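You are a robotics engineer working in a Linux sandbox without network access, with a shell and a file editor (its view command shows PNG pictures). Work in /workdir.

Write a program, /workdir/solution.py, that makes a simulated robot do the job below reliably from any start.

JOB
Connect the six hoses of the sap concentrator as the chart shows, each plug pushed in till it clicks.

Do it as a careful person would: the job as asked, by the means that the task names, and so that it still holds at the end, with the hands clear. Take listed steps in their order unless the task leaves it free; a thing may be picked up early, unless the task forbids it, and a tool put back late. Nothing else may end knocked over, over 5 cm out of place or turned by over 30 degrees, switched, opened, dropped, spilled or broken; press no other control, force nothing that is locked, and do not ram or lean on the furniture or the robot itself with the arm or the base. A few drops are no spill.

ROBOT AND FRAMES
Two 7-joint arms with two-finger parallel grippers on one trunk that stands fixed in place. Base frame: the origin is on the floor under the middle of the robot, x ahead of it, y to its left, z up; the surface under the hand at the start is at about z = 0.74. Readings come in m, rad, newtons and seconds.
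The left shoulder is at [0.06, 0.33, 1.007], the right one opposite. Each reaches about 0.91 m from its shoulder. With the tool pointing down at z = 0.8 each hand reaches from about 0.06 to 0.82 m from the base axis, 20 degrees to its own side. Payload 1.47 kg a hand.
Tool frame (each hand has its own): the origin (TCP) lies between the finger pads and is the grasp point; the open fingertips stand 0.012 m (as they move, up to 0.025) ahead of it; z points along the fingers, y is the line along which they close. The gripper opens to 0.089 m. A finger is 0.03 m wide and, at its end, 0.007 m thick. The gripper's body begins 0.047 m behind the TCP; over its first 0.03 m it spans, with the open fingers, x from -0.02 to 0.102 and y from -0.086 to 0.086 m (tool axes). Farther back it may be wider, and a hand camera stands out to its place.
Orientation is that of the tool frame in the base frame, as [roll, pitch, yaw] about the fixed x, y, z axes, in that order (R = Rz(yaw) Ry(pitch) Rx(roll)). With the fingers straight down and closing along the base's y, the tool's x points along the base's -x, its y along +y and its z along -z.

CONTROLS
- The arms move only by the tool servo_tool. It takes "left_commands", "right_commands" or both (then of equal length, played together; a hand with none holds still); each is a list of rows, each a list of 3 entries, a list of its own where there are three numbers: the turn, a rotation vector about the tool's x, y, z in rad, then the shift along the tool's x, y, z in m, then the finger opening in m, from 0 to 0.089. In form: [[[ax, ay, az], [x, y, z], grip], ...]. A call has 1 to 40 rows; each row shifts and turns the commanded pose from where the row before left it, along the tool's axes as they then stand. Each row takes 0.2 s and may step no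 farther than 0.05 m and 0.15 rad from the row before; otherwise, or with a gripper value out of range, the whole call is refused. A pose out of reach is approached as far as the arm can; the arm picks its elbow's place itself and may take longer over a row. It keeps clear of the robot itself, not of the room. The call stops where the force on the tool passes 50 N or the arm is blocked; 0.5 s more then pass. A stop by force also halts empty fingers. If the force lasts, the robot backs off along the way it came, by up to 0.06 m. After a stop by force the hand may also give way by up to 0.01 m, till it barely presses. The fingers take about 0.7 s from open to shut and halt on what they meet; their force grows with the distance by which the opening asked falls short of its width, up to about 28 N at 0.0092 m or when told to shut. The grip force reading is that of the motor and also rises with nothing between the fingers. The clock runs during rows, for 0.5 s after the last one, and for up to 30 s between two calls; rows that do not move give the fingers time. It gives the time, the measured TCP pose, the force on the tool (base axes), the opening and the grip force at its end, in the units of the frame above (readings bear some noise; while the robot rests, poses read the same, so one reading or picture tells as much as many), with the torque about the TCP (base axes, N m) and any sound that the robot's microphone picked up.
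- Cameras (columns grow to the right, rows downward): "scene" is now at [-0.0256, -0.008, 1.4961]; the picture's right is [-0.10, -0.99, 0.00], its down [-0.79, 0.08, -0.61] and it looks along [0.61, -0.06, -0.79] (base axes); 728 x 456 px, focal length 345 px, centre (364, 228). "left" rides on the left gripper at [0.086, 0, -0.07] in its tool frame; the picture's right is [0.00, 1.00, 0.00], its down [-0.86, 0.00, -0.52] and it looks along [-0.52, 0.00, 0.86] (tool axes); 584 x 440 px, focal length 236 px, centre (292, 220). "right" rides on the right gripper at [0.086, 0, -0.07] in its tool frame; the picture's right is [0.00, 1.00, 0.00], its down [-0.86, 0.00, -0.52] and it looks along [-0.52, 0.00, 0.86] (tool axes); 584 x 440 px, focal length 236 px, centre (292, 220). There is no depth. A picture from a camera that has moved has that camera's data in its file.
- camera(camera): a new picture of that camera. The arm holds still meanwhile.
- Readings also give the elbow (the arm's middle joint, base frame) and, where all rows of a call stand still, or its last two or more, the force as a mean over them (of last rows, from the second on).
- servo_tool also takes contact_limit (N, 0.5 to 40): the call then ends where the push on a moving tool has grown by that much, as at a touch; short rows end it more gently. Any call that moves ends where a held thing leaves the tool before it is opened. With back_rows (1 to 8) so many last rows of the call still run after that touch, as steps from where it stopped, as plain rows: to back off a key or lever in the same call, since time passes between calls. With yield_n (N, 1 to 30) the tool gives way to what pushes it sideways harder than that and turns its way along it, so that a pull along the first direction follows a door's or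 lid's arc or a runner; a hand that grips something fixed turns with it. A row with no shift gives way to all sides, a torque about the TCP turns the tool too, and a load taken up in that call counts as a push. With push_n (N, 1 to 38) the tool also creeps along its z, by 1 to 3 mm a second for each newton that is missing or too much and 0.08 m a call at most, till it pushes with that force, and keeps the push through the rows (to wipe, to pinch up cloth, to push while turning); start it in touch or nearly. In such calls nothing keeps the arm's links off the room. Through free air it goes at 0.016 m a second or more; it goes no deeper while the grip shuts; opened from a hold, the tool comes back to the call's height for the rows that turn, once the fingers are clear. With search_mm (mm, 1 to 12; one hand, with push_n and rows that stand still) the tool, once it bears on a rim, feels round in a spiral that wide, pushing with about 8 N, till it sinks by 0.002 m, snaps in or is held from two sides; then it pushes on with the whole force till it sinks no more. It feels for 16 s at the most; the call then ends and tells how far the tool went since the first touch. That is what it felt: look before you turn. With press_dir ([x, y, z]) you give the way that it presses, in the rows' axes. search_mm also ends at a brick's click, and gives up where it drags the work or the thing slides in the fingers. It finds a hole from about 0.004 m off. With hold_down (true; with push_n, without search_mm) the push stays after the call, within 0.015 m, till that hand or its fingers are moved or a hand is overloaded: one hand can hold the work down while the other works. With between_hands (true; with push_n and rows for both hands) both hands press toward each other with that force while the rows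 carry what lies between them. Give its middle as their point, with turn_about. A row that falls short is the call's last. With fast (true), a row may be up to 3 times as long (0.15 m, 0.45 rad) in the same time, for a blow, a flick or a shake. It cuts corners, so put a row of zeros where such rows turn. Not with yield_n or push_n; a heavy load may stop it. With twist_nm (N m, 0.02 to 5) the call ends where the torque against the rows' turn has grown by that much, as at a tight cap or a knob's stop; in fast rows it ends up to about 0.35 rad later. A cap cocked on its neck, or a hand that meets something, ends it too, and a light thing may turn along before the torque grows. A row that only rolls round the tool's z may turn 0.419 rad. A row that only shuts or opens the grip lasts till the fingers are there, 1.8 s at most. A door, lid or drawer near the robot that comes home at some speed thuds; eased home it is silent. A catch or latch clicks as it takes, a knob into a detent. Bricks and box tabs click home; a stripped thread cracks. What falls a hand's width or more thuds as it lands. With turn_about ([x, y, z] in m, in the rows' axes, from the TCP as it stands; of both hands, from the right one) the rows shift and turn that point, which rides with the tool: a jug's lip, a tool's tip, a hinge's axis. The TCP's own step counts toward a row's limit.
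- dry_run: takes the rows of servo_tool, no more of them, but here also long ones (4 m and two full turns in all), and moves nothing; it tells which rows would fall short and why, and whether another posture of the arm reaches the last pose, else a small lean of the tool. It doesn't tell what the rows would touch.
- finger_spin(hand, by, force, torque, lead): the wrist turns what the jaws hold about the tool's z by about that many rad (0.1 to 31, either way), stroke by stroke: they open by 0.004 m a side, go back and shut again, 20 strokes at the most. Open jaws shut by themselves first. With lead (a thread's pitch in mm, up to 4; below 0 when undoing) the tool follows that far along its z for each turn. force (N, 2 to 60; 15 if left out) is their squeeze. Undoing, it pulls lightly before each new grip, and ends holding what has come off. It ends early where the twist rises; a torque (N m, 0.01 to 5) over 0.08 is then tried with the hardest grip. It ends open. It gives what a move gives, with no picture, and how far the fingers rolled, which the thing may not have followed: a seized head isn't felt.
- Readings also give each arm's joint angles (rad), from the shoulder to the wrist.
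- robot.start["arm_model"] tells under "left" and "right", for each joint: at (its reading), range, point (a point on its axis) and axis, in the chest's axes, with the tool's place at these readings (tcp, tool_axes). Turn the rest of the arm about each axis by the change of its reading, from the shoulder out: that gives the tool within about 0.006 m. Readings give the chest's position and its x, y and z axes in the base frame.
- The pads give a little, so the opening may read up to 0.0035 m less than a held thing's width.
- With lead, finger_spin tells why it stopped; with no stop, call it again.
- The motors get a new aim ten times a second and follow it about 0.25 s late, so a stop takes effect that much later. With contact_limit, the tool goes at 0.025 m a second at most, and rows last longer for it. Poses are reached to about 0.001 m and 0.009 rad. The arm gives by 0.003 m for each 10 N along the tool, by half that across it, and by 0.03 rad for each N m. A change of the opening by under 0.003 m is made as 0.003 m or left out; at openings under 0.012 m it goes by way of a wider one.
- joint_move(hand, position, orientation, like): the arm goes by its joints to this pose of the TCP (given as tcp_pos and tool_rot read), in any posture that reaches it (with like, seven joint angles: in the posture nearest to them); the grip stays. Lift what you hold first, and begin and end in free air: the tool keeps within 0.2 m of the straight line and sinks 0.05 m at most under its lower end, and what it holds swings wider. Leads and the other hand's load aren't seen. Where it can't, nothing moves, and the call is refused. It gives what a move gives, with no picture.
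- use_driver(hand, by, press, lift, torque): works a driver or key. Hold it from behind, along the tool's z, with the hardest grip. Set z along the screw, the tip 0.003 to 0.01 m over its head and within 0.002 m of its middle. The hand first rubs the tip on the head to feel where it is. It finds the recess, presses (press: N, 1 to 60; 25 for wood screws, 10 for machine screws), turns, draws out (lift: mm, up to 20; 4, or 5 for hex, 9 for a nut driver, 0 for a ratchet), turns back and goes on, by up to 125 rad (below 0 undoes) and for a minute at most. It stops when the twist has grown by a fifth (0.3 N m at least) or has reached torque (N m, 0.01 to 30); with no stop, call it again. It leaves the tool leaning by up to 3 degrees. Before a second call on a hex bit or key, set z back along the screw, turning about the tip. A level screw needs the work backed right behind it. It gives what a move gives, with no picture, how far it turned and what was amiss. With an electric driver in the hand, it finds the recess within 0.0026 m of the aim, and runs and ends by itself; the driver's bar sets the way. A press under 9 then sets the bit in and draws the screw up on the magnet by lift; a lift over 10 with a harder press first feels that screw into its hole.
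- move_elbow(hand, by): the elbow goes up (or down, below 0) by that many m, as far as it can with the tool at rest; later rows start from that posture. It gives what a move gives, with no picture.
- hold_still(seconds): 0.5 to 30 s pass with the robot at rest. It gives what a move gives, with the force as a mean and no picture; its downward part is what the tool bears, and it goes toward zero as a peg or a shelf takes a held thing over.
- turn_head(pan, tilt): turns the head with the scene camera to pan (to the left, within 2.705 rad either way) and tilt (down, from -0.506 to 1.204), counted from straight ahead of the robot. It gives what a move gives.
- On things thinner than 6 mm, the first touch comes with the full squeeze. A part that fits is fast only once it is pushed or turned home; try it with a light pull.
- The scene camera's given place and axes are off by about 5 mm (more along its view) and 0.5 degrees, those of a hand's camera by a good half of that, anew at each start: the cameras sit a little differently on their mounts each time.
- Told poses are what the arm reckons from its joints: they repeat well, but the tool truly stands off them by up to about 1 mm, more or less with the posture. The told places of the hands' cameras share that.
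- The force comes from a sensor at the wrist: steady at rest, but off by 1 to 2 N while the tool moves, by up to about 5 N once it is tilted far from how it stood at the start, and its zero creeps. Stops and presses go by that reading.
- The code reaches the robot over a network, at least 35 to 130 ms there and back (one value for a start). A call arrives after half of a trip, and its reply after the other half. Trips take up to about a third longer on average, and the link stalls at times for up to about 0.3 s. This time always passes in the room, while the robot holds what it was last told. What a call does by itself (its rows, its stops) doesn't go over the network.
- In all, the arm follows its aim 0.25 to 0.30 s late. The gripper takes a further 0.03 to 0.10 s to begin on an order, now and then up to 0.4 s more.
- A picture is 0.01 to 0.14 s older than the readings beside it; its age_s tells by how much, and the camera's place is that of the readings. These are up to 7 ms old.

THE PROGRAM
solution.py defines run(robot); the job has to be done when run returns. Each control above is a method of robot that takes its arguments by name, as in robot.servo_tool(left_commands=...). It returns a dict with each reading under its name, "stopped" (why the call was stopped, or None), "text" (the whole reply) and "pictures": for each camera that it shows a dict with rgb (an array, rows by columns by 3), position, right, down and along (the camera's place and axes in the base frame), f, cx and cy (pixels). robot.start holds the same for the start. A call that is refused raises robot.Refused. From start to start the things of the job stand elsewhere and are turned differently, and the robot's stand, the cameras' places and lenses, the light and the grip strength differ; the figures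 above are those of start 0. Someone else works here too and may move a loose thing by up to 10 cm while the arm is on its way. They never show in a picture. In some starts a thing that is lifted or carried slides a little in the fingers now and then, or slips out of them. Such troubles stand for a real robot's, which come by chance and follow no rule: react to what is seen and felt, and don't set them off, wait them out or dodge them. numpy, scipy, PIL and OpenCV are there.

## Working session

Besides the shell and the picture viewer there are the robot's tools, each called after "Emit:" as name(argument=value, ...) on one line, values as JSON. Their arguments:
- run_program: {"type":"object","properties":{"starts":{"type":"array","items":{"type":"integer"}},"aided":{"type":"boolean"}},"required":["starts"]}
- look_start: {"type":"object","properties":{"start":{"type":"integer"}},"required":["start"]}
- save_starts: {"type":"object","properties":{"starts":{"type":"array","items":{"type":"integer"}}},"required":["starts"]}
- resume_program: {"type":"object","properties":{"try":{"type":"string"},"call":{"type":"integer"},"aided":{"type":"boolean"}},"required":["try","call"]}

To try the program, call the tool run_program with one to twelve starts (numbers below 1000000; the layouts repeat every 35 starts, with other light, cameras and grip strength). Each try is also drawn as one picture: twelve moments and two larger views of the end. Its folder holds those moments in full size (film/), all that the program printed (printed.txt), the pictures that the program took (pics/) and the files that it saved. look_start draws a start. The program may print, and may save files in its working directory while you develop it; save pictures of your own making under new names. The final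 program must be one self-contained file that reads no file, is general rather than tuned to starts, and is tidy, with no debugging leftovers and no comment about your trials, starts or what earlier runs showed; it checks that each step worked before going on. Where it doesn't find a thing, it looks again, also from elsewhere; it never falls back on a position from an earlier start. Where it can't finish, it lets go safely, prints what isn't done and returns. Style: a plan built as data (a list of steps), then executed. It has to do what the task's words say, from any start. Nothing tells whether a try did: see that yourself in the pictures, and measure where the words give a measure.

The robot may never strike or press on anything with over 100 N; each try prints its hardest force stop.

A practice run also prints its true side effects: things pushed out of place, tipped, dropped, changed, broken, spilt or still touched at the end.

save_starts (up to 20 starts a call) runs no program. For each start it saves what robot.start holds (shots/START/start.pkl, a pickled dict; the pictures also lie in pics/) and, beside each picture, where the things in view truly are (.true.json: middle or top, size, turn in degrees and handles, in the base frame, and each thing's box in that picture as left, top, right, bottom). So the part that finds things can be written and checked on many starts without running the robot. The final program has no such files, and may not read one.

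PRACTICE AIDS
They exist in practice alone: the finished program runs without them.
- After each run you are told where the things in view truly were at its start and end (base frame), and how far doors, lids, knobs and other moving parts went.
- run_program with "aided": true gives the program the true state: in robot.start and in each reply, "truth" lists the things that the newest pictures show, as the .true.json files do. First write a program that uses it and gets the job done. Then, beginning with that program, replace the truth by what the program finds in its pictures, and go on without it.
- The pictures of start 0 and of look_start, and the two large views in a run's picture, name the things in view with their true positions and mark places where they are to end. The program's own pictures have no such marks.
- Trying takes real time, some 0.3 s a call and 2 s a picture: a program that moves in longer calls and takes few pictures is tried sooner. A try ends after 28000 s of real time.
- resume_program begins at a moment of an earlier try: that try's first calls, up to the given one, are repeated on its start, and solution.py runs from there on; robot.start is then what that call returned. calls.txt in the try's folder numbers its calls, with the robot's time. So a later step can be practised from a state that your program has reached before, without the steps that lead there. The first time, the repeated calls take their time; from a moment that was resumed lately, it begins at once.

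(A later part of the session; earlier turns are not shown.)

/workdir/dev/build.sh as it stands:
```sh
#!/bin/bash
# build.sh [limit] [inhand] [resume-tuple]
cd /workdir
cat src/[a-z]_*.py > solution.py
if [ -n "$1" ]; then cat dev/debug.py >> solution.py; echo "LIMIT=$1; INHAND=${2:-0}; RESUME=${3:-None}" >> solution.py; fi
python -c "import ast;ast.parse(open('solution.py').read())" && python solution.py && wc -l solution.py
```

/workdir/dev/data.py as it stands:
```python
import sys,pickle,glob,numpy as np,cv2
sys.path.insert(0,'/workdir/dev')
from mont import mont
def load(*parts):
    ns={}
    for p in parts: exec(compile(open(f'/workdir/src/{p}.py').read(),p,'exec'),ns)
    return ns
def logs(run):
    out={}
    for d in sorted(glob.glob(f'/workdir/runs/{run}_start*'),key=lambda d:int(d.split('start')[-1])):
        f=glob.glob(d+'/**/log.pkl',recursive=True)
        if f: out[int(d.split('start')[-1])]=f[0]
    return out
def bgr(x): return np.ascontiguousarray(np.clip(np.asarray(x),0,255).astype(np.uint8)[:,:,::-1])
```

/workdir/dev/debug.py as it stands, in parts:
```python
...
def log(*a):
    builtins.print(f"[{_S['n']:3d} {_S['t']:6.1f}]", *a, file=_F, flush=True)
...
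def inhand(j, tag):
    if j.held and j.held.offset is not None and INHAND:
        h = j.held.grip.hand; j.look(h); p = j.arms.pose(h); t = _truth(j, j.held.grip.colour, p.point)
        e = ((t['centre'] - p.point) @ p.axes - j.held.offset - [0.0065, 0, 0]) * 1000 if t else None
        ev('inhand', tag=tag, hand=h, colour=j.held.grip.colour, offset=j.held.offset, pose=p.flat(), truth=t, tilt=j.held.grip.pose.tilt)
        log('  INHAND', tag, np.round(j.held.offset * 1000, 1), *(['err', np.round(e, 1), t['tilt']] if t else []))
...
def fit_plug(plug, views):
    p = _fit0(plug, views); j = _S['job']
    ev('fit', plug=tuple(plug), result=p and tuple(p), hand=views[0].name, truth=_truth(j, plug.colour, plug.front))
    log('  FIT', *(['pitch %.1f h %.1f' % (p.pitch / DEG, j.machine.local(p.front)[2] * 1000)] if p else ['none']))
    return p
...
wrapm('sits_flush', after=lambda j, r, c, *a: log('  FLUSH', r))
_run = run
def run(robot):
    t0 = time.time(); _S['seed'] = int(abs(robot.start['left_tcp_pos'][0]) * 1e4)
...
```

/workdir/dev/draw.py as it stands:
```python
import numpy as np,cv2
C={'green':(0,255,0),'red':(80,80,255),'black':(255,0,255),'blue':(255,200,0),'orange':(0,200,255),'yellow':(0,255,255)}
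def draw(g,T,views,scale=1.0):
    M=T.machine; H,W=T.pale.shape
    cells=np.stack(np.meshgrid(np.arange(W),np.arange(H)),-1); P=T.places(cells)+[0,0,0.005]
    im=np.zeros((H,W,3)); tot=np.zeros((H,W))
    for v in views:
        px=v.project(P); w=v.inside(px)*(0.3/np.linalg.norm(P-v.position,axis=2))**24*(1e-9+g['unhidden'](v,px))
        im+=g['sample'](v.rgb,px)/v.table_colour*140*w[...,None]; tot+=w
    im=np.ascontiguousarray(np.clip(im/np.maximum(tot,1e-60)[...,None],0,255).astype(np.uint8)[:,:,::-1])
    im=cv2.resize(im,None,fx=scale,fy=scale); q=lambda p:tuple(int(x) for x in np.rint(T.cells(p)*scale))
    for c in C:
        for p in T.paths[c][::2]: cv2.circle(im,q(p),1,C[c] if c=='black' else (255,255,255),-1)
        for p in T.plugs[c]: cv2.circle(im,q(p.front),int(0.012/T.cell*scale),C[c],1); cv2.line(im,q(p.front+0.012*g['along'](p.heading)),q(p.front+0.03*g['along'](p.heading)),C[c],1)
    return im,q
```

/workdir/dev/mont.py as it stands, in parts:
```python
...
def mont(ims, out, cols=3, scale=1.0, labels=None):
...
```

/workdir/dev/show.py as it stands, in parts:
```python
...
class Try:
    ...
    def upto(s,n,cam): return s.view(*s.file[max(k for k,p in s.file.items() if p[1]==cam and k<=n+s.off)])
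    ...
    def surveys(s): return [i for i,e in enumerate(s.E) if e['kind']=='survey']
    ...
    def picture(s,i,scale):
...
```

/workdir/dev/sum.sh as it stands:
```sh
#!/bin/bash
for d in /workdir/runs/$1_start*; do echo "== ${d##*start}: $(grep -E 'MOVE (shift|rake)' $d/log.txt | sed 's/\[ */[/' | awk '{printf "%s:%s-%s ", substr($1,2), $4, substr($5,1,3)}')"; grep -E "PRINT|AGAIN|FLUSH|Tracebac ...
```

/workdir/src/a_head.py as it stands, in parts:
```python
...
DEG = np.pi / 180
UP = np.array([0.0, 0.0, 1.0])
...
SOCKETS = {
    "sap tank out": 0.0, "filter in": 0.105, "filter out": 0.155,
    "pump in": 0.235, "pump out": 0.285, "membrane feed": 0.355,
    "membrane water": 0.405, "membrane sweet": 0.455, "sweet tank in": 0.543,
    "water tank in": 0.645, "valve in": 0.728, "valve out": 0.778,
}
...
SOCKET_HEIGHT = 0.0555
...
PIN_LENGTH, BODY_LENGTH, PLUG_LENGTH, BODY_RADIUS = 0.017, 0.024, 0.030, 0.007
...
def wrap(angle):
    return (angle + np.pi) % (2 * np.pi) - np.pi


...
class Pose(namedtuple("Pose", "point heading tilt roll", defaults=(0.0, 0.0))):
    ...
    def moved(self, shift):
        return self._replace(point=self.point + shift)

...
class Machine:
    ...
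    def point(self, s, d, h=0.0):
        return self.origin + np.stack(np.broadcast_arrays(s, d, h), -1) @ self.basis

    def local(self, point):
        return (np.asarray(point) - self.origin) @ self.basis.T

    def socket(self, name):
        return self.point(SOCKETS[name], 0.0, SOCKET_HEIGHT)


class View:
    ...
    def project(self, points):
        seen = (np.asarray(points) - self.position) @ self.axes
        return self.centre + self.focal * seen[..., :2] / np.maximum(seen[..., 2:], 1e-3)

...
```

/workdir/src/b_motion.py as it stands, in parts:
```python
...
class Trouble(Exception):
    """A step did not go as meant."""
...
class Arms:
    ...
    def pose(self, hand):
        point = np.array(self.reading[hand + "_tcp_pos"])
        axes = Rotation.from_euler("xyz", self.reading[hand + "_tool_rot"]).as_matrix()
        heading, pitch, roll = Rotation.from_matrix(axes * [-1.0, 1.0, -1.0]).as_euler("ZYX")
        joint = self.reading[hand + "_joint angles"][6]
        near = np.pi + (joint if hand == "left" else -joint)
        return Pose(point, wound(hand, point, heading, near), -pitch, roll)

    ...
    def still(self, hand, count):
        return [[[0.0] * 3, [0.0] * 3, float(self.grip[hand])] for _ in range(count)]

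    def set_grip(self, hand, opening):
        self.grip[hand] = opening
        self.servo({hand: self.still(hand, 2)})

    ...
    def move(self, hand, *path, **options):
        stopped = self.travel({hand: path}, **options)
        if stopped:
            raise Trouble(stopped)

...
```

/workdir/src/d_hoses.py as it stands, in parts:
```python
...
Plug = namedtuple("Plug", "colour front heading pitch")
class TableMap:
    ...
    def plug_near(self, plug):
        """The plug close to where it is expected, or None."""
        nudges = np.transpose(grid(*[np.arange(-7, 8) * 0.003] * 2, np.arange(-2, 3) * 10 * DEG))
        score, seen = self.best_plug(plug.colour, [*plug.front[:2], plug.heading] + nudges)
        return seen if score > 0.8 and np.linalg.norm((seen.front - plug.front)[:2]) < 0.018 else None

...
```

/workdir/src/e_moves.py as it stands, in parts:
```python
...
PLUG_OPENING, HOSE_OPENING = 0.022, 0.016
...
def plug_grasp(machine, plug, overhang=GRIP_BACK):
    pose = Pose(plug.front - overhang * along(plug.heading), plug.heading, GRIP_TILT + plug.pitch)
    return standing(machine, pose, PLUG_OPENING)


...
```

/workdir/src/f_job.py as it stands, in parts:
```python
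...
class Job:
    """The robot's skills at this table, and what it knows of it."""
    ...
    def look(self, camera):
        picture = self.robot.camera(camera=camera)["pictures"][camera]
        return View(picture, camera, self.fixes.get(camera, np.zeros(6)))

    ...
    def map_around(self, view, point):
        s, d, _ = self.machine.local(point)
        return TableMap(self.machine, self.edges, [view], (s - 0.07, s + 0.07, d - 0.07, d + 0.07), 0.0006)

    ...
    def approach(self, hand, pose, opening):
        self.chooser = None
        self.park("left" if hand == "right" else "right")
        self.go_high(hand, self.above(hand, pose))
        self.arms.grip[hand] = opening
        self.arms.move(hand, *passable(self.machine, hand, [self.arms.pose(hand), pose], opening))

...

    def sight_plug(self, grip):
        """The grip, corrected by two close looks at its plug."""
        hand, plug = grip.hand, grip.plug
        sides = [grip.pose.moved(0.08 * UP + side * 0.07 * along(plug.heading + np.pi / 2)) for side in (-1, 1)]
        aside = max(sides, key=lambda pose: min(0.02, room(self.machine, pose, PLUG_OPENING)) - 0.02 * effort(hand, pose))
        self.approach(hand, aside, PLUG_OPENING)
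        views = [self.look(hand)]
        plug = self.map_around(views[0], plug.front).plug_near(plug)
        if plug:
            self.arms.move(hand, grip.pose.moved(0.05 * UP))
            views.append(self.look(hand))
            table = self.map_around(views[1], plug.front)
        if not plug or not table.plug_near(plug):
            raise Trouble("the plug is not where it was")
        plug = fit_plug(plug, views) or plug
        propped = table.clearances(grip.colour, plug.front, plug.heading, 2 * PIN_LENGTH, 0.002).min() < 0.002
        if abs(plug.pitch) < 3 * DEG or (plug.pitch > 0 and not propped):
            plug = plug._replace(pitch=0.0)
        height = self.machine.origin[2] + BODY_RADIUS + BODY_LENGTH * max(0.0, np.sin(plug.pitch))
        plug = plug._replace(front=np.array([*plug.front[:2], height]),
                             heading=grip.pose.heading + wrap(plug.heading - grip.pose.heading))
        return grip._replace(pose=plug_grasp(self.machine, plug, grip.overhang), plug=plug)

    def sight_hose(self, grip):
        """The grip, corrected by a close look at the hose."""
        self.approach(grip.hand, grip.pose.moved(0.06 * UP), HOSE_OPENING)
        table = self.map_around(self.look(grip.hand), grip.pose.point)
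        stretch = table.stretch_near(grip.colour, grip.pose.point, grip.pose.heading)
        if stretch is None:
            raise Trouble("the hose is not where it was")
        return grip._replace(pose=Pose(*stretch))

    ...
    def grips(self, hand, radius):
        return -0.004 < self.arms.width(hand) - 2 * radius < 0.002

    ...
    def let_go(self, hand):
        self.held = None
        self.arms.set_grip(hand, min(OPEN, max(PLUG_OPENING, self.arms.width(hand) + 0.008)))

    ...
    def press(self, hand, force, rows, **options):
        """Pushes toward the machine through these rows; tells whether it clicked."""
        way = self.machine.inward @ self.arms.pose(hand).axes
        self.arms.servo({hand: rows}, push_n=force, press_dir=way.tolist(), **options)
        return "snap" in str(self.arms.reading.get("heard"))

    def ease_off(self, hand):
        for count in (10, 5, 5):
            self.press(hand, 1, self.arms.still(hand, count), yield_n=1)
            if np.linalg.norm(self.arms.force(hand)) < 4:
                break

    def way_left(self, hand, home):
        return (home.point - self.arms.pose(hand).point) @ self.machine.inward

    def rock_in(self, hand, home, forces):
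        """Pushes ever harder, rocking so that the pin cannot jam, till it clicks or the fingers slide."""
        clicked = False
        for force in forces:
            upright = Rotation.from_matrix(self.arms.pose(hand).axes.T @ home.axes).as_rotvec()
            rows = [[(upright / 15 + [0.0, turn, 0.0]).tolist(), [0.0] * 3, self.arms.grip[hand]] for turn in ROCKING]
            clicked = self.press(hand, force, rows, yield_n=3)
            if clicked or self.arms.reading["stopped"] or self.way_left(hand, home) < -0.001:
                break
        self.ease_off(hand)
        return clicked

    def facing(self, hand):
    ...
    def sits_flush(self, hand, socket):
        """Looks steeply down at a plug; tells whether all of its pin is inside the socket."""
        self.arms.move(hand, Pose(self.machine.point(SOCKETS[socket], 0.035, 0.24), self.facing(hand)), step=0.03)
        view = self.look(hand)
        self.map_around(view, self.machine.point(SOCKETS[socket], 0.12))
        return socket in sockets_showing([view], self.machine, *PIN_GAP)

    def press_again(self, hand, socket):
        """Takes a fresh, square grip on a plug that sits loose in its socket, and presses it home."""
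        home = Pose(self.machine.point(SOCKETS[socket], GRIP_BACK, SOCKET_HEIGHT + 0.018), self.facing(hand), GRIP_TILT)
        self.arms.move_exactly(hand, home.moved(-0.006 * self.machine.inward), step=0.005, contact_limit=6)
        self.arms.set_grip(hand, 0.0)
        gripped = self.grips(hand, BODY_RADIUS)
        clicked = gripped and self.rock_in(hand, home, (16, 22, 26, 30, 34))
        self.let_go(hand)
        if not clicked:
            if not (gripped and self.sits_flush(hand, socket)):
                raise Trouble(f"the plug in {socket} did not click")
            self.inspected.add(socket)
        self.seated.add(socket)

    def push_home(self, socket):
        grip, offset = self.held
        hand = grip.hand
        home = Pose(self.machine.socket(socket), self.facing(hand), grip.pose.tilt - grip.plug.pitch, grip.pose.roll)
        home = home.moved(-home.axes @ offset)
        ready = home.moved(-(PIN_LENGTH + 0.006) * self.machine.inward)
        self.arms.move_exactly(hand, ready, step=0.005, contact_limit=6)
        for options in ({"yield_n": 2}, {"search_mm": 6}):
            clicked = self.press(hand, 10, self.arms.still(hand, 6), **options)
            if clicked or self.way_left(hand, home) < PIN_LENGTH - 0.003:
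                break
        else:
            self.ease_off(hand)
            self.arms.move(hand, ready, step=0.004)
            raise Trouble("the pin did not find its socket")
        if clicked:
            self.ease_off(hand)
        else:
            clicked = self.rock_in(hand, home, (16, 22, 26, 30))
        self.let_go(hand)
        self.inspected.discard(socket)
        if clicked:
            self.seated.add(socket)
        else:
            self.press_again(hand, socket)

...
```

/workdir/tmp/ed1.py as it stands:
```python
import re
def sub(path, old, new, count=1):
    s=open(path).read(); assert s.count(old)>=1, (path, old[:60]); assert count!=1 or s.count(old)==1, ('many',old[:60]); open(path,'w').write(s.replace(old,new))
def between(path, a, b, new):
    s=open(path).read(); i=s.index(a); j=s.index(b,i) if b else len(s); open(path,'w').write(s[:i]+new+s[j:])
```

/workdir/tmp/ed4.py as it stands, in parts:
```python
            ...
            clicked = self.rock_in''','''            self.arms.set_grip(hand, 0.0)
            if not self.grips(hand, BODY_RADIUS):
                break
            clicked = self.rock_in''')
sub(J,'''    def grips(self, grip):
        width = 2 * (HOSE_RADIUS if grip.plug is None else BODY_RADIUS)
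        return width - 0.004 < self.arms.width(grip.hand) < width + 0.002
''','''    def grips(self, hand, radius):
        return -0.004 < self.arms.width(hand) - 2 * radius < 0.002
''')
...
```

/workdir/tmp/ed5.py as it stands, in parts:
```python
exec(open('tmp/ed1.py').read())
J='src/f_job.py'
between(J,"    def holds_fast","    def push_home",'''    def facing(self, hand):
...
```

View /workdir/tmp/m0.png

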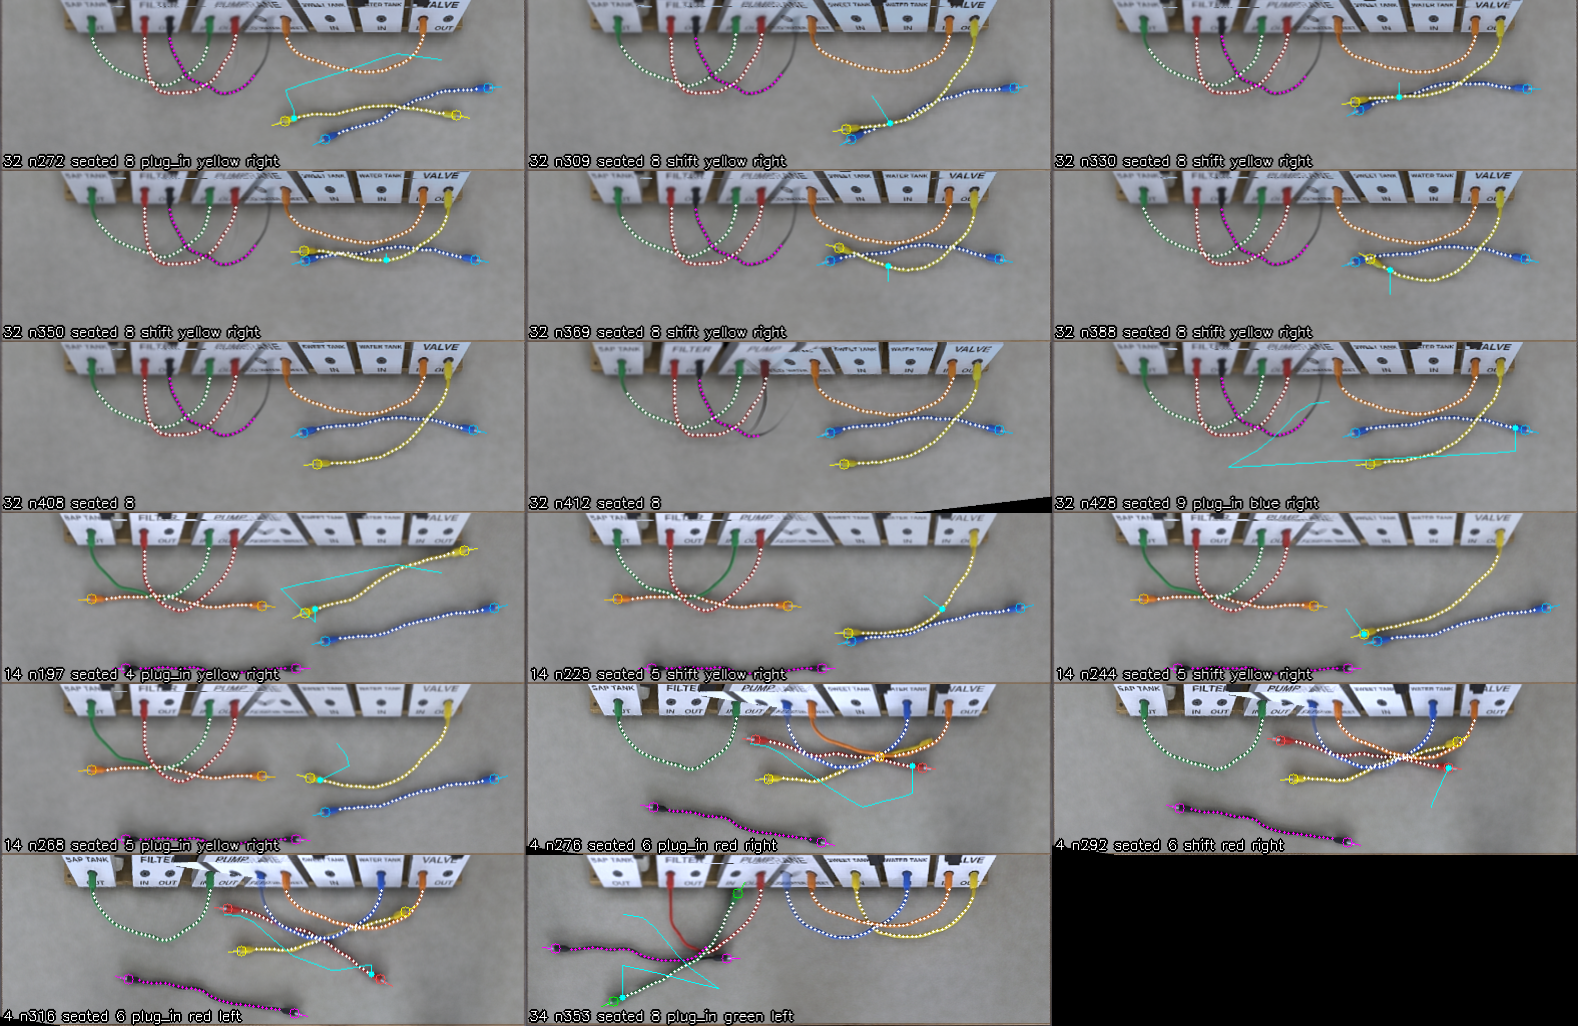

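```bash
cd /workdir && cat > tmp/ed6.py <<'E'
exec(open('tmp/ed1.py').read())
J='src/f_job.py'
between(J,"        self.approach(hand, aside, PLUG_OPENING)","    def sight_hose",'''        self.approach(hand, aside, PLUG_OPENING)
        views = [self.look(hand)]
        plug = self.find_again(views[0], plug)
        self.arms.move(hand, grip.pose.moved(0.05 * UP))
        views.append(self.look(hand))
        self.find_again(views[1], plug)
        plug = fit_plug(plug, views) or plug
        plug = Plug(plug.colour, np.array([*plug.front[:2], self.machine.origin[2] + BODY_RADIUS]),
                    grip.pose.heading + wrap(plug.heading - grip.pose.heading),
                    plug.pitch if plug.pitch < -4 * DEG else 0.0)
        return grip._replace(pose=plug_grasp(self.machine, plug, grip.overhang), plug=plug)

''')
sub(J,'''    def sight_plug(self, grip):''','''    def find_again(self, view, plug):
        seen = self.map_around(view, plug.front).plug_near(plug)
        if seen is None:
            raise Trouble("the plug is not where it was")
        return seen

    def sight_plug(self, grip):''')
between(J,'''        for options in ({"yield_n": 2}''',"        self.inspected.discard",'''        clicked = self.press(hand, 10, self.arms.still(hand, 6), yield_n=2)
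        if not clicked and self.way_left(hand, home) > PIN_LENGTH - 0.003:
            clicked = self.press(hand, 10, self.arms.still(hand, 6), search_mm=6)
        if not clicked and self.way_left(hand, home) < PIN_LENGTH - 0.003:
            clicked = self.rock_in(hand, home, (16, 22, 26, 30))
        self.ease_off(hand)
        if not clicked and self.way_left(hand, home) > PIN_LENGTH / 2:
            self.arms.move(hand, ready, step=0.004)
            raise Trouble("the pin did not go into its socket")
        self.let_go(hand)
''')
sub(J,'''        clicked = False
        for force in forces:''','''        for force in forces:''')
sub(J,'''            clicked = self.press(hand, force, rows, yield_n=3)
            if clicked or self.arms.reading["stopped"] or self.way_left(hand, home) < -0.001:
                break
        self.ease_off(hand)
        return clicked
''','''            if self.press(hand, force, rows, yield_n=3):
                return True
            if self.arms.reading["stopped"] or self.way_left(hand, home) < -0.001:
                break
        return False
''')
sub(J,'''        gripped = self.grips(hand, BODY_RADIUS)
        clicked = gripped and self.rock_in(hand, home, (16, 22, 26, 30, 34))
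        self.let_go(hand)
        if not clicked:
            if not (gripped and self.sits_flush(hand, socket)):''','''        if not self.grips(hand, BODY_RADIUS):
            self.let_go(hand)
            raise Trouble(f"there is no plug in {socket}")
        clicked = self.rock_in(hand, home, (16, 22, 26, 30, 34))
        self.ease_off(hand)
        self.let_go(hand)
        if not clicked:
            if not self.sits_flush(hand, socket):''')
G='dev/debug.py'
sub(G,"_run = run\n",'''_carry0 = Job.carry
def _carry(j, route):
    rng = _S.setdefault('rng', np.random.default_rng(_S['seed']))
    if INHAND == 3 and rng.random() < 0.3 and _S.get('drops', 0) < 4:
        _S['drops'] = _S.get('drops', 0) + 1; k = int(rng.integers(1, len(route) + 1)); h = j.held.grip.hand
        _carry0(j, route[:k]); log('  DROP', k, len(route), j.machine.local(j.arms.pose(h).point))
        j.arms.set_grip(h, 0.03); j.arms.set_grip(h, 0.0)
        raise Trouble('it slipped in the fingers')
    _carry0(j, route)
Job.carry = _carry
_run = run
''')
sub(G,"j.held.offset is not None and INHAND:","j.held.offset is not None and INHAND in (1, 2):")
E
python tmp/ed6.py && dev/build.sh 40 3; sed -i 's/PRINT|AGAIN/PRINT|DROP|AGAIN/' dev/sum.sh
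```

```text
1651 solution.py
```

Emit:
run_program(starts=[2,3,6,7,11,12,13,20], aided=true)

```text
start 2: the program ran to its end; ended at 1049 s after 492 calls; force stops 0; side effects: none; picture: runs/027_start2/film.png
truly, at the start (base frame, m): green hose middle [0.487, 0.165, 0.744]; green hose plug middle [0.493, 0.354, 0.747], turned -1.0 degrees; green hose plug middle [0.481, -0.023, 0.747], turned -1.0 degrees; red hose middle [0.551, -0.44, 0.744]; red hose plug middle [0.556, -0.251, 0.747], turned 0.0 degrees; red hose plug middle [0.546, -0.628, 0.747], turned 0.0 degrees; black hose middle [0.443, 0.205, 0.744]; black hose plug middle [0.445, 0.393, 0.747], turned 0.0 degrees; black hose plug middle [0.44, 0.016, 0.747], turned 0.0 degrees; blue hose middle [0.373, -0.335, 0.744]; blue hose plug middle [0.393, -0.147, 0.747], turned -4.0 degrees; blue hose plug middle [0.353, -0.522, 0.747], turned -5.0 degrees; orange hose middle [0.57, 0.157, 0.744]; orange hose plug middle [0.554, 0.345, 0.747], turned 7.0 degrees; orange hose plug middle [0.588, -0.03, 0.747], turned 7.0 degrees; yellow hose middle [0.352, -0.223, 0.744]
truly, at the end (base frame, m): green hose middle [0.573, 0.151, 0.781]; green hose plug middle [0.668, 0.26, 0.796], turned -11.0 degrees; green hose plug middle [0.639, 0.027, 0.796], turned -98.0 degrees; red hose middle [0.555, 0.082, 0.779]; red hose plug middle [0.655, 0.156, 0.796], turned 83.0 degrees; red hose plug middle [0.633, -0.022, 0.796], turned 84.0 degrees; black hose middle [0.548, 0.015, 0.781]; black hose plug middle [0.649, 0.107, 0.796], turned -73.0 degrees; black hose plug middle [0.624, -0.092, 0.796], turned -99.0 degrees; blue hose middle [0.525, -0.247, 0.779]; blue hose plug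 middle [0.587, -0.379, 0.796], turned 81.0 degrees; blue hose plug middle [0.617, -0.142, 0.796], turned -107.0 degrees; orange hose middle [0.525, -0.32, 0.787]; orange hose plug middle [0.611, -0.191, 0.796], turned -5.0 degrees; orange hose plug middle [0.576, -0.462, 0.796], turned -100.0 degrees; yellow hose middle [0.505, -0.379, 0.785]
seated 12 moves 19 wall 2597

start 3: the program ran to its end; ended at 1029 s after 457 calls; force stops 0; side effects: none; picture: runs/027_start3/film.png
truly, at the start (base frame, m): green hose middle [0.418, -0.004, 0.744]; green hose plug middle [0.491, 0.17, 0.747], turned -23.0 degrees; green hose plug middle [0.349, -0.179, 0.747], turned -20.0 degrees; red hose middle [0.533, -0.47, 0.744]; red hose plug middle [0.525, -0.282, 0.747], turned 4.0 degrees; red hose plug middle [0.54, -0.659, 0.747], turned 4.0 degrees; black hose middle [0.485, 0.112, 0.744]; black hose plug middle [0.54, 0.293, 0.747], turned -13.0 degrees; black hose plug middle [0.429, -0.068, 0.747], turned -14.0 degrees; blue hose middle [0.408, -0.279, 0.744]; blue hose plug middle [0.479, -0.105, 0.747], turned -21.0 degrees; blue hose plug middle [0.337, -0.454, 0.747], turned -21.0 degrees; orange hose middle [0.605, 0.157, 0.744]; orange hose plug middle [0.656, 0.338, 0.747], turned -13.0 degrees; orange hose plug middle [0.555, -0.025, 0.747], turned -13.0 degrees; yellow hose middle [0.496, -0.35, 0.744]
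truly, at the end (base frame, m): green hose middle [0.588, 0.101, 0.782]; green hose plug middle [0.69, 0.205, 0.796], turned -10.0 degrees; green hose plug middle [0.647, -0.025, 0.796], turned -123.0 degrees; red hose middle [0.568, 0.037, 0.775]; red hose plug middle [0.638, -0.075, 0.796], turned 39.0 degrees; red hose plug middle [0.671, 0.102, 0.796], turned 85.0 degrees; black hose middle [0.555, -0.033, 0.784]; black hose plug middle [0.662, 0.053, 0.796], turned -49.0 degrees; black hose plug middle [0.625, -0.143, 0.796], turned -158.0 degrees; blue hose middle [0.515, -0.293, 0.787]; blue hose plug middle [0.572, -0.428, 0.796], turned 57.0 degrees; blue hose plug middle [0.616, -0.193, 0.796], turned -117.0 degrees; orange hose middle [0.514, -0.365, 0.784]; orange hose plug middle [0.556, -0.51, 0.796], turned 78.0 degrees; orange hose plug middle [0.607, -0.242, 0.796], turned 137.0 degrees; yellow hose middle [0.49, -0.426, 0.783]
seated 12 moves 17 wall 2486

start 6: the program ran to its end; ended at 1184 s after 535 calls; force stops 0; side effects: sap green hose a on the floor; sap green hose b on the floor; picture: runs/027_start6/film.png
truly, at the start (base frame, m): green hose middle [0.445, 0.481, 0.749]; green hose plug middle [0.362, 0.651, 0.747], turned -155.0 degrees; green hose plug middle [0.533, 0.315, 0.747], turned 25.0 degrees; red hose middle [0.516, 0.004, 0.744]; red hose plug middle [0.505, 0.192, 0.747], turned 5.0 degrees; red hose plug middle [0.528, -0.184, 0.747], turned 5.0 degrees; black hose middle [0.31, 0.332, 0.744]; black hose plug middle [0.266, 0.515, 0.747], turned 15.0 degrees; black hose plug middle [0.354, 0.148, 0.747], turned 15.0 degrees; blue hose middle [0.438, -0.208, 0.744]; blue hose plug middle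 [0.37, -0.032, 0.747], turned 23.0 degrees; blue hose plug middle [0.506, -0.383, 0.747], turned 23.0 degrees; orange hose middle [0.506, 0.272, 0.744]; orange hose plug middle [0.453, 0.453, 0.747], turned 23.0 degrees; orange hose plug middle [0.561, 0.092, 0.747], turned 25.0 degrees; yellow hose middle [0.566, -0.182, 0.744]
truly, at the end (base frame, m): green hose plug middle [0.377, 0.597, 0.007], turned -20.0 degrees; red hose middle [0.467, 0.307, 0.774]; red hose plug middle [0.537, 0.406, 0.796], turned 5.0 degrees; red hose plug middle [0.572, 0.23, 0.796], turned 110.0 degrees; black hose middle [0.482, 0.234, 0.78]; black hose plug middle [0.547, 0.357, 0.796], turned 100.0 degrees; black hose plug middle [0.586, 0.161, 0.796], turned 119.0 degrees; blue hose middle [0.54, -0.018, 0.788]; blue hose plug middle [0.596, 0.112, 0.796], turned -54.0 degrees; blue hose plug middle [0.643, -0.123, 0.796], turned -83.0 degrees; orange hose middle [0.567, -0.089, 0.787]; orange hose plug middle [0.605, 0.063, 0.796], turned 73.0 degrees; orange hose plug middle [0.659, -0.205, 0.796], turned 6.0 degrees; yellow hose middle [0.567, -0.151, 0.78]; yellow hose plug middle [0.623, -0.023, 0.796], turned -70.0 degrees; yellow hose plug middle [0.669, -0.254, 0.796], turned -87.0 degrees
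seated 10 moves 17 wall 2909

start 7: the program ran to its end; ended at 1379 s after 611 calls; force stops 1, the hardest at 70 N; side effects: none; picture: runs/027_start7/film.png
truly, at the start (base frame, m): green hose middle [0.469, 0.048, 0.745]; green hose plug middle [0.404, 0.225, 0.747], turned 27.0 degrees; green hose plug middle [0.543, -0.124, 0.748], turned -46.0 degrees; red hose middle [0.519, -0.236, 0.746]; red hose plug middle [0.537, -0.05, 0.748], turned 82.0 degrees; red hose plug middle [0.502, -0.424, 0.747], turned -96.0 degrees; black hose middle [0.375, 0.134, 0.744]; black hose plug middle [0.335, 0.318, 0.747], turned 14.0 degrees; black hose plug middle [0.416, -0.05, 0.747], turned 13.0 degrees; blue hose middle [0.406, -0.337, 0.744]; blue hose plug middle [0.406, -0.149, 0.747], turned 2.0 degrees; blue hose plug middle [0.406, -0.526, 0.747], turned 1.0 degrees; orange hose middle [0.511, 0.136, 0.745]; orange hose plug middle [0.56, 0.318, 0.747], turned -12.0 degrees; orange hose plug middle [0.461, -0.045, 0.747], turned -106.0 degrees; yellow hose middle [0.519, -0.401, 0.744]
truly, at the end (base frame, m): green hose middle [0.508, 0.18, 0.783]; green hose plug middle [0.596, 0.068, 0.796], turned 62.0 degrees; green hose plug middle [0.584, 0.302, 0.796], turned 94.0 degrees; red hose middle [0.503, 0.108, 0.784]; red hose plug middle [0.59, 0.198, 0.796], turned -72.0 degrees; red hose plug middle [0.6, 0.018, 0.796], turned -118.0 degrees; black hose middle [0.511, 0.038, 0.782]; black hose plug middle [0.593, 0.148, 0.796], turned -85.0 degrees; black hose plug middle [0.604, -0.052, 0.796], turned -103.0 degrees; blue hose middle [0.534, -0.222, 0.783]; blue hose plug middle [0.62, -0.342, 0.796], turned -75.0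 degrees; blue hose plug middle [0.607, -0.102, 0.796], turned -129.0 degrees; orange hose middle [0.548, -0.292, 0.792]; orange hose plug middle [0.609, -0.152, 0.796], turned 94.0 degrees; orange hose plug middle [0.624, -0.424, 0.796], turned 93.0 degrees; yellow hose middle [0.542, -0.355, 0.778]
seated 12 moves 23 wall 3343

start 11: the program ran to its end; ended at 1011 s after 442 calls; force stops 1, the hardest at 60 N; side effects: none; picture: runs/027_start11/film.png
truly, at the start (base frame, m): green hose middle [0.471, 0.2, 0.744]; green hose plug middle [0.45, 0.388, 0.747], turned 7.0 degrees; green hose plug middle [0.491, 0.013, 0.747], turned 7.0 degrees; red hose middle [0.431, -0.245, 0.744]; red hose plug middle [0.497, -0.069, 0.747], turned -19.0 degrees; red hose plug middle [0.365, -0.422, 0.747], turned -19.0 degrees; black hose middle [0.362, 0.117, 0.744]; black hose plug middle [0.342, 0.304, 0.747], turned 7.0 degrees; black hose plug middle [0.383, -0.071, 0.747], turned 7.0 degrees; blue hose middle [0.341, -0.43, 0.744]; blue hose plug middle [0.371, -0.244, 0.747], turned -7.0 degrees; blue hose plug middle [0.312, -0.616, 0.747], turned -8.0 degrees; orange hose middle [0.403, 0.068, 0.744]; orange hose plug middle [0.385, 0.256, 0.747], turned 8.0 degrees; orange hose plug middle [0.421, -0.12, 0.747], turned 8.0 degrees; yellow hose middle [0.474, -0.346, 0.744]
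truly, at the end (base frame, m): green hose middle [0.491, 0.151, 0.781]; green hose plug middle [0.586, 0.261, 0.796], turned -63.0 degrees; green hose plug middle [0.557, 0.028, 0.796], turned -124.0 degrees; red hose middle [0.471, 0.084, 0.779]; red hose plug middle [0.572, 0.157, 0.796], turned 33.0 degrees; red hose plug middle [0.55, -0.022, 0.796], turned 103.0 degrees; black hose middle [0.466, 0.014, 0.782]; black hose plug middle [0.567, 0.107, 0.796], turned -30.0 degrees; black hose plug middle [0.542, -0.091, 0.796], turned -100.0 degrees; blue hose middle [0.443, -0.246, 0.781]; blue hose plug middle [0.536, -0.141, 0.796], turned -65.0 degrees; blue hose plug middle [0.506, -0.379, 0.796], turned -168.0 degrees; orange hose middle [0.443, -0.318, 0.79]; orange hose plug middle [0.496, -0.461, 0.796], turned 82.0 degrees; orange hose plug middle [0.53, -0.19, 0.796], turned -163.0 degrees; yellow hose middle [0.425, -0.381, 0.783]
seated 12 moves 17 wall 2521

start 12: the program ran to its end; ended at 1057 s after 471 calls; force stops 0; side effects: none; picture: runs/027_start12/film.png
truly, at the start (base frame, m): green hose middle [0.301, 0.049, 0.744]; green hose plug middle [0.335, 0.233, 0.747], turned -5.0 degrees; green hose plug middle [0.267, -0.135, 0.747], turned -5.0 degrees; red hose middle [0.439, -0.296, 0.746]; red hose plug middle [0.401, -0.114, 0.747], turned 7.0 degrees; red hose plug middle [0.513, -0.469, 0.747], turned 3.0 degrees; black hose middle [0.285, 0.124, 0.747]; black hose plug middle [0.285, 0.312, 0.747], turned -1.0 degrees; black hose plug middle [0.321, -0.059, 0.747], turned -70.0 degrees; blue hose middle [0.303, -0.318, 0.744]; blue hose plug middle [0.319, -0.13, 0.747], turned -3.0 degrees; blue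 hose plug middle [0.289, -0.506, 0.747], turned -3.0 degrees; orange hose middle [0.471, 0.189, 0.744]; orange hose plug middle [0.506, 0.374, 0.747], turned -8.0 degrees; orange hose plug middle [0.436, 0.004, 0.747], turned -8.0 degrees; yellow hose middle [0.433, -0.405, 0.744]
truly, at the end (base frame, m): green hose middle [0.445, 0.164, 0.786]; green hose plug middle [0.527, 0.286, 0.796], turned -22.0 degrees; green hose plug middle [0.528, 0.051, 0.796], turned -99.0 degrees; red hose middle [0.438, 0.097, 0.777]; red hose plug middle [0.527, 0.181, 0.796], turned -35.0 degrees; red hose plug middle [0.529, 0.001, 0.796], turned -90.0 degrees; black hose middle [0.44, 0.026, 0.78]; black hose plug middle [0.529, -0.069, 0.796], turned 90.0 degrees; black hose plug middle [0.528, 0.131, 0.796], turned -98.0 degrees; blue hose middle [0.45, -0.238, 0.786]; blue hose plug middle [0.531, -0.359, 0.796], turned -90.0 degrees; blue hose plug middle [0.529, -0.119, 0.796], turned 139.0 degrees; orange hose middle [0.461, -0.308, 0.79]; orange hose plug middle [0.53, -0.169, 0.796], turned -5.0 degrees; orange hose plug middle [0.532, -0.442, 0.796], turned -125.0 degrees; yellow hose middle [0.451, -0.372, 0.778]
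seated 12 moves 17 wall 2538

start 13: the program ran to its end; ended at 1223 s after 541 calls; force stops 0; side effects: none; picture: runs/027_start13/film.png
truly, at the start (base frame, m): green hose middle [0.495, 0.058, 0.744]; green hose plug middle [0.512, 0.247, 0.747], turned -2.0 degrees; green hose plug middle [0.485, -0.13, 0.747], turned 1.0 degrees; red hose middle [0.442, -0.47, 0.744]; red hose plug middle [0.404, -0.285, 0.747], turned 14.0 degrees; red hose plug middle [0.481, -0.655, 0.747], turned 13.0 degrees; black hose middle [0.295, 0.107, 0.744]; black hose plug middle [0.287, 0.296, 0.747], turned 4.0 degrees; black hose plug middle [0.304, -0.081, 0.747], turned 4.0 degrees; blue hose middle [0.352, -0.545, 0.744]; blue hose plug middle [0.317, -0.362, 0.747], turned 3.0 degrees; blue hose plug middle [0.399, -0.727, 0.747], turned 10.0 degrees; orange hose middle [0.494, 0.112, 0.747]; orange hose plug middle [0.556, 0.28, 0.747], turned 0.0 degrees; orange hose plug middle [0.36, -0.011, 0.747], turned -67.0 degrees; yellow hose middle [0.367, -0.476, 0.746]
truly, at the end (base frame, m): green hose middle [0.459, 0.07, 0.781]; green hose plug middle [0.544, 0.19, 0.796], turned 39.0 degrees; green hose plug middle [0.535, -0.045, 0.796], turned -116.0 degrees; red hose middle [0.457, 0.019, 0.779]; red hose plug middle [0.533, -0.095, 0.796], turned 88.0 degrees; red hose plug middle [0.54, 0.085, 0.796], turned 88.0 degrees; black hose middle [0.445, -0.067, 0.784]; black hose plug middle [0.538, 0.035, 0.796], turned -54.0 degrees; black hose plug middle [0.531, -0.165, 0.796], turned 152.0 degrees; blue hose middle [0.444, -0.329, 0.786]; blue hose plug middle [0.528, -0.215, 0.796], turned 35.0 degrees; blue hose plug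 middle [0.52, -0.455, 0.796], turned 99.0 degrees; orange hose middle [0.454, -0.401, 0.784]; orange hose plug middle [0.516, -0.538, 0.796], turned 33.0 degrees; orange hose plug middle [0.527, -0.265, 0.796], turned 122.0 degrees; yellow hose middle [0.438, -0.464, 0.782]
seated 12 moves 21 wall 3131

start 20: the program ran to its end; ended at 1169 s after 530 calls; force stops 0; side effects: none; picture: runs/027_start20/film.png
truly, at the start (base frame, m): green hose middle [0.569, 0.047, 0.744]; green hose plug middle [0.618, 0.23, 0.747], turned -15.0 degrees; green hose plug middle [0.521, -0.135, 0.747], turned -15.0 degrees; red hose middle [0.528, -0.258, 0.744]; red hose plug middle [0.556, -0.072, 0.747], turned -6.0 degrees; red hose plug middle [0.501, -0.445, 0.747], turned -7.0 degrees; black hose middle [0.579, 0.224, 0.746]; black hose plug middle [0.621, 0.408, 0.747], turned -16.0 degrees; black hose plug middle [0.536, 0.041, 0.747], turned -104.0 degrees; blue hose middle [0.322, -0.346, 0.744]; blue hose plug middle [0.341, -0.158, 0.747], turned -4.0 degrees; blue hose plug middle [0.303, -0.534, 0.747], turned -4.0 degrees; orange hose middle [0.556, 0.131, 0.744]; orange hose plug middle [0.635, 0.302, 0.747], turned -28.0 degrees; orange hose plug middle [0.477, -0.04, 0.747], turned -27.0 degrees; yellow hose middle [0.365, -0.255, 0.744]
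truly, at the end (base frame, m): green hose middle [0.58, 0.17, 0.779]; green hose plug middle [0.684, 0.269, 0.796], turned 77.0 degrees; green hose plug middle [0.632, 0.041, 0.796], turned 81.0 degrees; red hose middle [0.555, 0.107, 0.777]; red hose plug middle [0.661, 0.167, 0.796], turned -17.0 degrees; red hose plug middle [0.621, -0.008, 0.796], turned -130.0 degrees; black hose middle [0.54, 0.037, 0.783]; black hose plug middle [0.65, 0.118, 0.796], turned 77.0 degrees; black hose plug middle [0.605, -0.077, 0.796], turned 84.0 degrees; blue hose middle [0.491, -0.22, 0.783]; blue hose plug middle [0.541, -0.359, 0.796], turned 25.0 degrees; blue hose plug middle [0.594, -0.125, 0.796], turned 170.0 degrees; orange hose middle [0.486, -0.29, 0.785]; orange hose plug middle [0.583, -0.174, 0.796], turned 78.0 degrees; orange hose plug middle [0.522, -0.44, 0.796], turned -33.0 degrees; yellow hose middle [0.459, -0.352, 0.784]
seated 12 moves 21 wall 3015
```

```bash
cd /workdir; dev/sum.sh 027 | grep -v "slipped in" | cut -c1-170
```

```text
== 11: 26:rake-yel 191:shift-bla 211:rake-bla 
[183 430.1] DROP 6 7 [0.335 0.084 0.104]
[203 466.1] DROP 1 3 [0.293 0.157 0.078]
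[218 499.3] servo l 9 [213.2 131.9 164.8] F [0.8 1. 0.8] w 0.0 STOP stopped in row 6 (left hand): the force on the tool passed its limit at 60 N (the 
[218 499.3] PRINT stopped in row 6 (left hand): the force on the tool passed its limit at 60 N (the readings are from after the stop); the commanded p
[351 799.0] DROP 9 15 [0.531 0.147 0.344]
[352 800.4] servo r 2 [530.7 147.6 343.7] F [-0.3 -0.1 -0.5] w 30.0 HEARD thud
== 12: 25:shift-ora 204:shift-blu 365:shift-bla 
[ 38 77.9] DROP 3 3 [0.265 0.141 0.041]
[145 316.9] DROP 1 5 [0.818 0.119 0.08 ]
[196 439.2] DROP 20 20 [0.645 0.058 0.106]
[215 476.1] DROP 2 4 [0.406 0.164 0.083]
== 13: 24:rake-gre 219:shift-gre 240:shift-gre 261:shift-gre 389:shift-yel 
[ 50 110.2] DROP 14 24 [0.414 0.167 0.39 ]
[ 51 111.4] servo r 2 [413.9 167.4 390.2] F [ 0. 0.1 -0.2] w 30.1 HEARD thud
[211 503.5] DROP 5 6 [0.215 0.084 0.105]
[452 1019.8] DROP 25 25 [0.405 0.058 0.106]
[474 1059.5] DROP 2 25 [0.175 0.256 0.144]
[475 1060.8] servo r 2 [174.9 256.3 143.2] F [-0.3 -0.4 -0.5] w 30.1 HEARD thud
== 2: 24:rake-red 62:shift-gre 104:shift-gre 302:shift-ora 
[ 96 204.6] DROP 4 5 [0.215 0.084 0.104]
[114 239.0] DROP 2 3 [0.244 0.133 0.082]
[165 345.8] DROP 8 25 [0.55 0.163 0.39 ]
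[166 347.0] servo r 2 [549.6 162.8 390.3] F [ 0.2 -0. -0.1] w 30.0 HEARD thud
[269 567.1] DROP 4 6 [0.614 0.108 0.104]
== 20: 23:shift-gre 46:rake-red 57:shift-ora 179:shift-red 294:shift-ora 374:shift-bla 
[ 34 66.4] DROP 3 3 [0.355 0.14 0.04 ]
[171 381.7] DROP 12 13 [0.127 0.085 0.106]
[236 503.9] DROP 3 16 [0.381 0.148 0.203]
[237 505.1] servo r 2 [380.6 147.6 203.4] F [-0.8 0.1 -0.2] w 30.0 HEARD thud
[259 553.4] DROP 11 17 [0.255 0.186 0.357]
[260 554.6] servo r 2 [254.7 186.4 357.1] F [-1.1 0.3 0.2] w 30.0 HEARD thud
== 3: 24:shift-red 46:shift-ora 122:shift-ora 224:shift-gre 
[234 522.5] DROP 2 3 [0.382 0.243 0.081]
[419 948.0] DROP 1 7 [0.367 0.273 0.08 ]
== 6: 23:rake-ora 210:shift-yel 407:rake-ora 452:rake-ora 497:rake-ora 
[ 49 114.8] DROP 9 18 [-0.128 0.116 0.39 ]
[ 50 116.0] servo l 2 [-128.2 115.9 390.2] F [-0.3 0.3 0.3] w 29.9 HEARD thud
[ 51 117.4] servo l 2 [-128.2 115.9 390.1] F [-0.4 0.3 0.4] w 0.0 HEARD thud
[ 52 118.8] servo l 2 [-128.2 115.9 390.1] F [-0.3 0.3 0.3] w 22.0 HEARD thud
[ 56 123.0] PRINT no way to take hold of the green hose
[ 60 132.8] PRINT no way to take hold of the green hose
[299 696.8] DROP 4 6 [0.488 0.108 0.105]
[395 893.2] PRINT no way to take hold of the green hose
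[399 897.4] PRINT no way to take hold of the green hose
[403 906.5] PRINT no way to take hold of the green hose
[421 954.6] AGAIN right valve in
[435 982.5] FLUSH True
[440 988.1] PRINT no way to take hold of the green hose
[444 990.6] PRINT no way to take hold of the green hose
[448 1001.3] PRINT no way to take hold of the green hose
[466 1047.5] AGAIN right valve in
[480 1075.3] FLUSH True
[485 1080.8] PRINT no way to take hold of the green hose
[489 1084.1] PRINT no way to take hold of the green hose
[493 1093.9] PRINT no way to take hold of the green hose
[511 1142.4] AGAIN right valve in
[524 1169.5] FLUSH True
[529 1174.2] PRINT no way to take hold of the green hose
[535 1183.7] PRINT Not connected: green
== 7: 131:shift-red 175:shift-red 196:shift-red 327:shift-yel 371:shift-yel 472:rake-ora 506:shift-red 
[ 95 193.8] DROP 1 15 [0.367 0.079 0.084]
[167 339.4] DROP 5 6 [0.265 0.084 0.105]
[219 442.6] PRINT the red hose is put off
[319 680.8] DROP 5 12 [0.521 0.26 0.105]
[359 765.0] DROP 4 12 [0.484 0.261 0.105]
[479 1076.3] servo l 9 [ 47. 104.8 167. ] F [ 0.9 -0.3 0.5] w 0.0 STOP stopped in row 7 (left hand): the force on the tool passed its limit at 70 N (t
[479 1076.3] PRINT stopped in row 7 (left hand): the force on the tool passed its limit at 70 N (the readings are from after the stop); the commanded 
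[487 1089.0] AGAIN left filter in
[501 1117.4] FLUSH True
```

```bash
cd /workdir && p(){ awk -v a=$2 -v b=$3 '{n=substr($0,2,3)+0} n>=a&&n<=b' runs/027_start$1/log.txt | cut -c1-400 | sed 's/  */ /g'; echo; }; p 11 211 220; p 7 472 487 | cut -c1-150; python - <<'E'
import sys; sys.path.insert(0,'dev')
from show import *
ims=[]
for st,a,b in (('11',211,230),('7',472,490)):
    t=Try('027',st); ims+=[t.picture(i,0.9)[:,100:620] for i in t.surveys() if a<=t.E[i]['n']<=b]
t=Try('027','6')
for n in (403,407):
    v=t.upto(n,'right'); c=v.project(t.M.socket('valve in')).astype(int); im=v.picture['rgb'][c[1]-45:c[1]+15,c[0]-50:c[0]+50]; im=cv2.resize(im,None,fx=6,fy=6,interpolation=cv2.INTER_CUBIC)
    for q in v.project(t.M.point(SOCKETS['valve in'],np.linspace(.01,.026,7),SOCKET_HEIGHT)): cv2.circle(im,np.rint((q-c+[50.5,45.5])*6).astype(int),2,(0,255,0),-1)
    ims.append(im)
h,w=ims[0].shape[:2]
mont([cv2.resize(i,(w,h)) for i in ims],'/workdir/tmp/m0.png',3)
E
```

```text
[211 479.2] SURVEY 5 gre0/76 red0/76 bla1/67 blu2/67 ora2/67 yel2/67
[211 479.2] MOVE rake black left cost 4.23 None over 0.200 [0.217 0.099 0.026] w 117 -> [0.217 0.165 0.026] w 121
[212 482.3] joint r 0 [892.2 204.1 309.8] F [ 0. -0.6 0. ] w 22.0
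[213 485.1] joint l 0 [216.4 105.9 309.1] F [-0.5 0.2 -0.1] w 22.0
[214 487.0] servo l 6 [217.4 106. 146. ] F [-0. 0.4 0.1] w 0.0
[215 489.0] servo l 7 [217.1 100.6 60. ] F [-0.1 0.2 -0.1] w 0.0
[216 493.9] servo l 20 {'contact_limit': 4} [217.4 98.5 24.5] F [-0.5 0.4 0.5] w 0.0 STOP stopped in row 20 (left hand): the force on the tool changed by as much as was asked; the commanded pose now l
[217 497.5] servo l 16 {'contact_limit': 12} [219.5 145.9 31.8] F [ 0.5 -4.7 0.7] w 0.0 STOP stopped in row 15 (left hand): the force on the tool changed by as much as was asked; the commanded pose now l
[218 499.3] servo l 9 [213.2 131.9 164.8] F [0.8 1. 0.8] w 0.0 STOP stopped in row 6 (left hand): the force on the tool passed its limit at 60 N (the readings are from after the 
[218 499.3] PRINT stopped in row 6 (left hand): the force on the tool passed its limit at 60 N (the readings are from after the stop); the commanded pose is now the measured one
[219 501.8] servo l 6 [212.6 131. 308.4] F [-0.3 0. -0.5] w 0.0
[220 504.8] joint l 0 [ 40.4 144.7 349.8] F [ 0. 0. -0.1] w 0.0

[472 1051.9] SURVEY 9 gre0/76 red1/67 bla0/61 blu0/68 ora1/67 yel0/76
[472 1051.9] MOVE rake orange left cost 0.66 None over 0.045 [0.046 0.028 0.025] w 102 -> [0.046 0.165 0.026] w 106
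[473 1057.2] joint r 0 [885.2 361.3 309.9] F [0.1 0.2 0.2] w 22.0
[474 1060.4] joint l 0 [ 46.9 86.4 309.8] F [ 0. -0.2 0. ] w 22.0
[475 1062.7] servo l 7 [ 46.1 86.8 126.3] F [-0.2 -0.1 0.6] w 0.0
[476 1064.8] servo l 7 [46.4 45. 52.4] F [ 0. -0.2 0.4] w 0.0
[477 1069.5] servo l 19 {'contact_limit': 4} [46.2 28.2 22.3] F [ 0.2 -0.3 1.3] w 0.0 STOP stopped in row 19 (left hand): the force on the tool change
[478 1074.5] servo l 30 {'contact_limit': 12} [ 45.6 112.5 29. ] F [ 0.6 -5.3 1. ] w 0.0 STOP stopped in row 22 (left hand): the force on the tool cha
[479 1076.3] servo l 9 [ 47. 104.8 167. ] F [ 0.9 -0.3 0.5] w 0.0 STOP stopped in row 7 (left hand): the force on the tool passed its limit at 70 N (t
[479 1076.3] PRINT stopped in row 7 (left hand): the force on the tool passed its limit at 70 N (the readings are from after the stop); the commanded 
[480 1078.2] servo l 6 [ 46.3 103.7 309.9] F [0.3 0.3 0.5] w 0.0
[481 1080.5] joint l 0 [100. 215. 349.8] F [ 0. -0.3 0.2] w 0.0
[482 1082.2] joint r 0 [659.6 214.9 350.6] F [-0.2 0.4 0. ] w 22.0
[484 1082.2] SURVEY 8 filter in gre0/41 red1/67 bla0/61 blu0/68 ora2/67 yel0/74
[485 1085.4] joint r 0 [884.7 359.3 309.3] F [0.1 0.5 0. ] w 22.0
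[486 1086.9] joint l 0 [105. 34.3 309.3] F [-0.1 -0. 0.2] w 0.0
[487 1089.0] servo l 7 [106.3 32.2 104.9] F [ 0.4 -0.1 0.4] w 22.0
[487 1089.0] AGAIN left filter in
```

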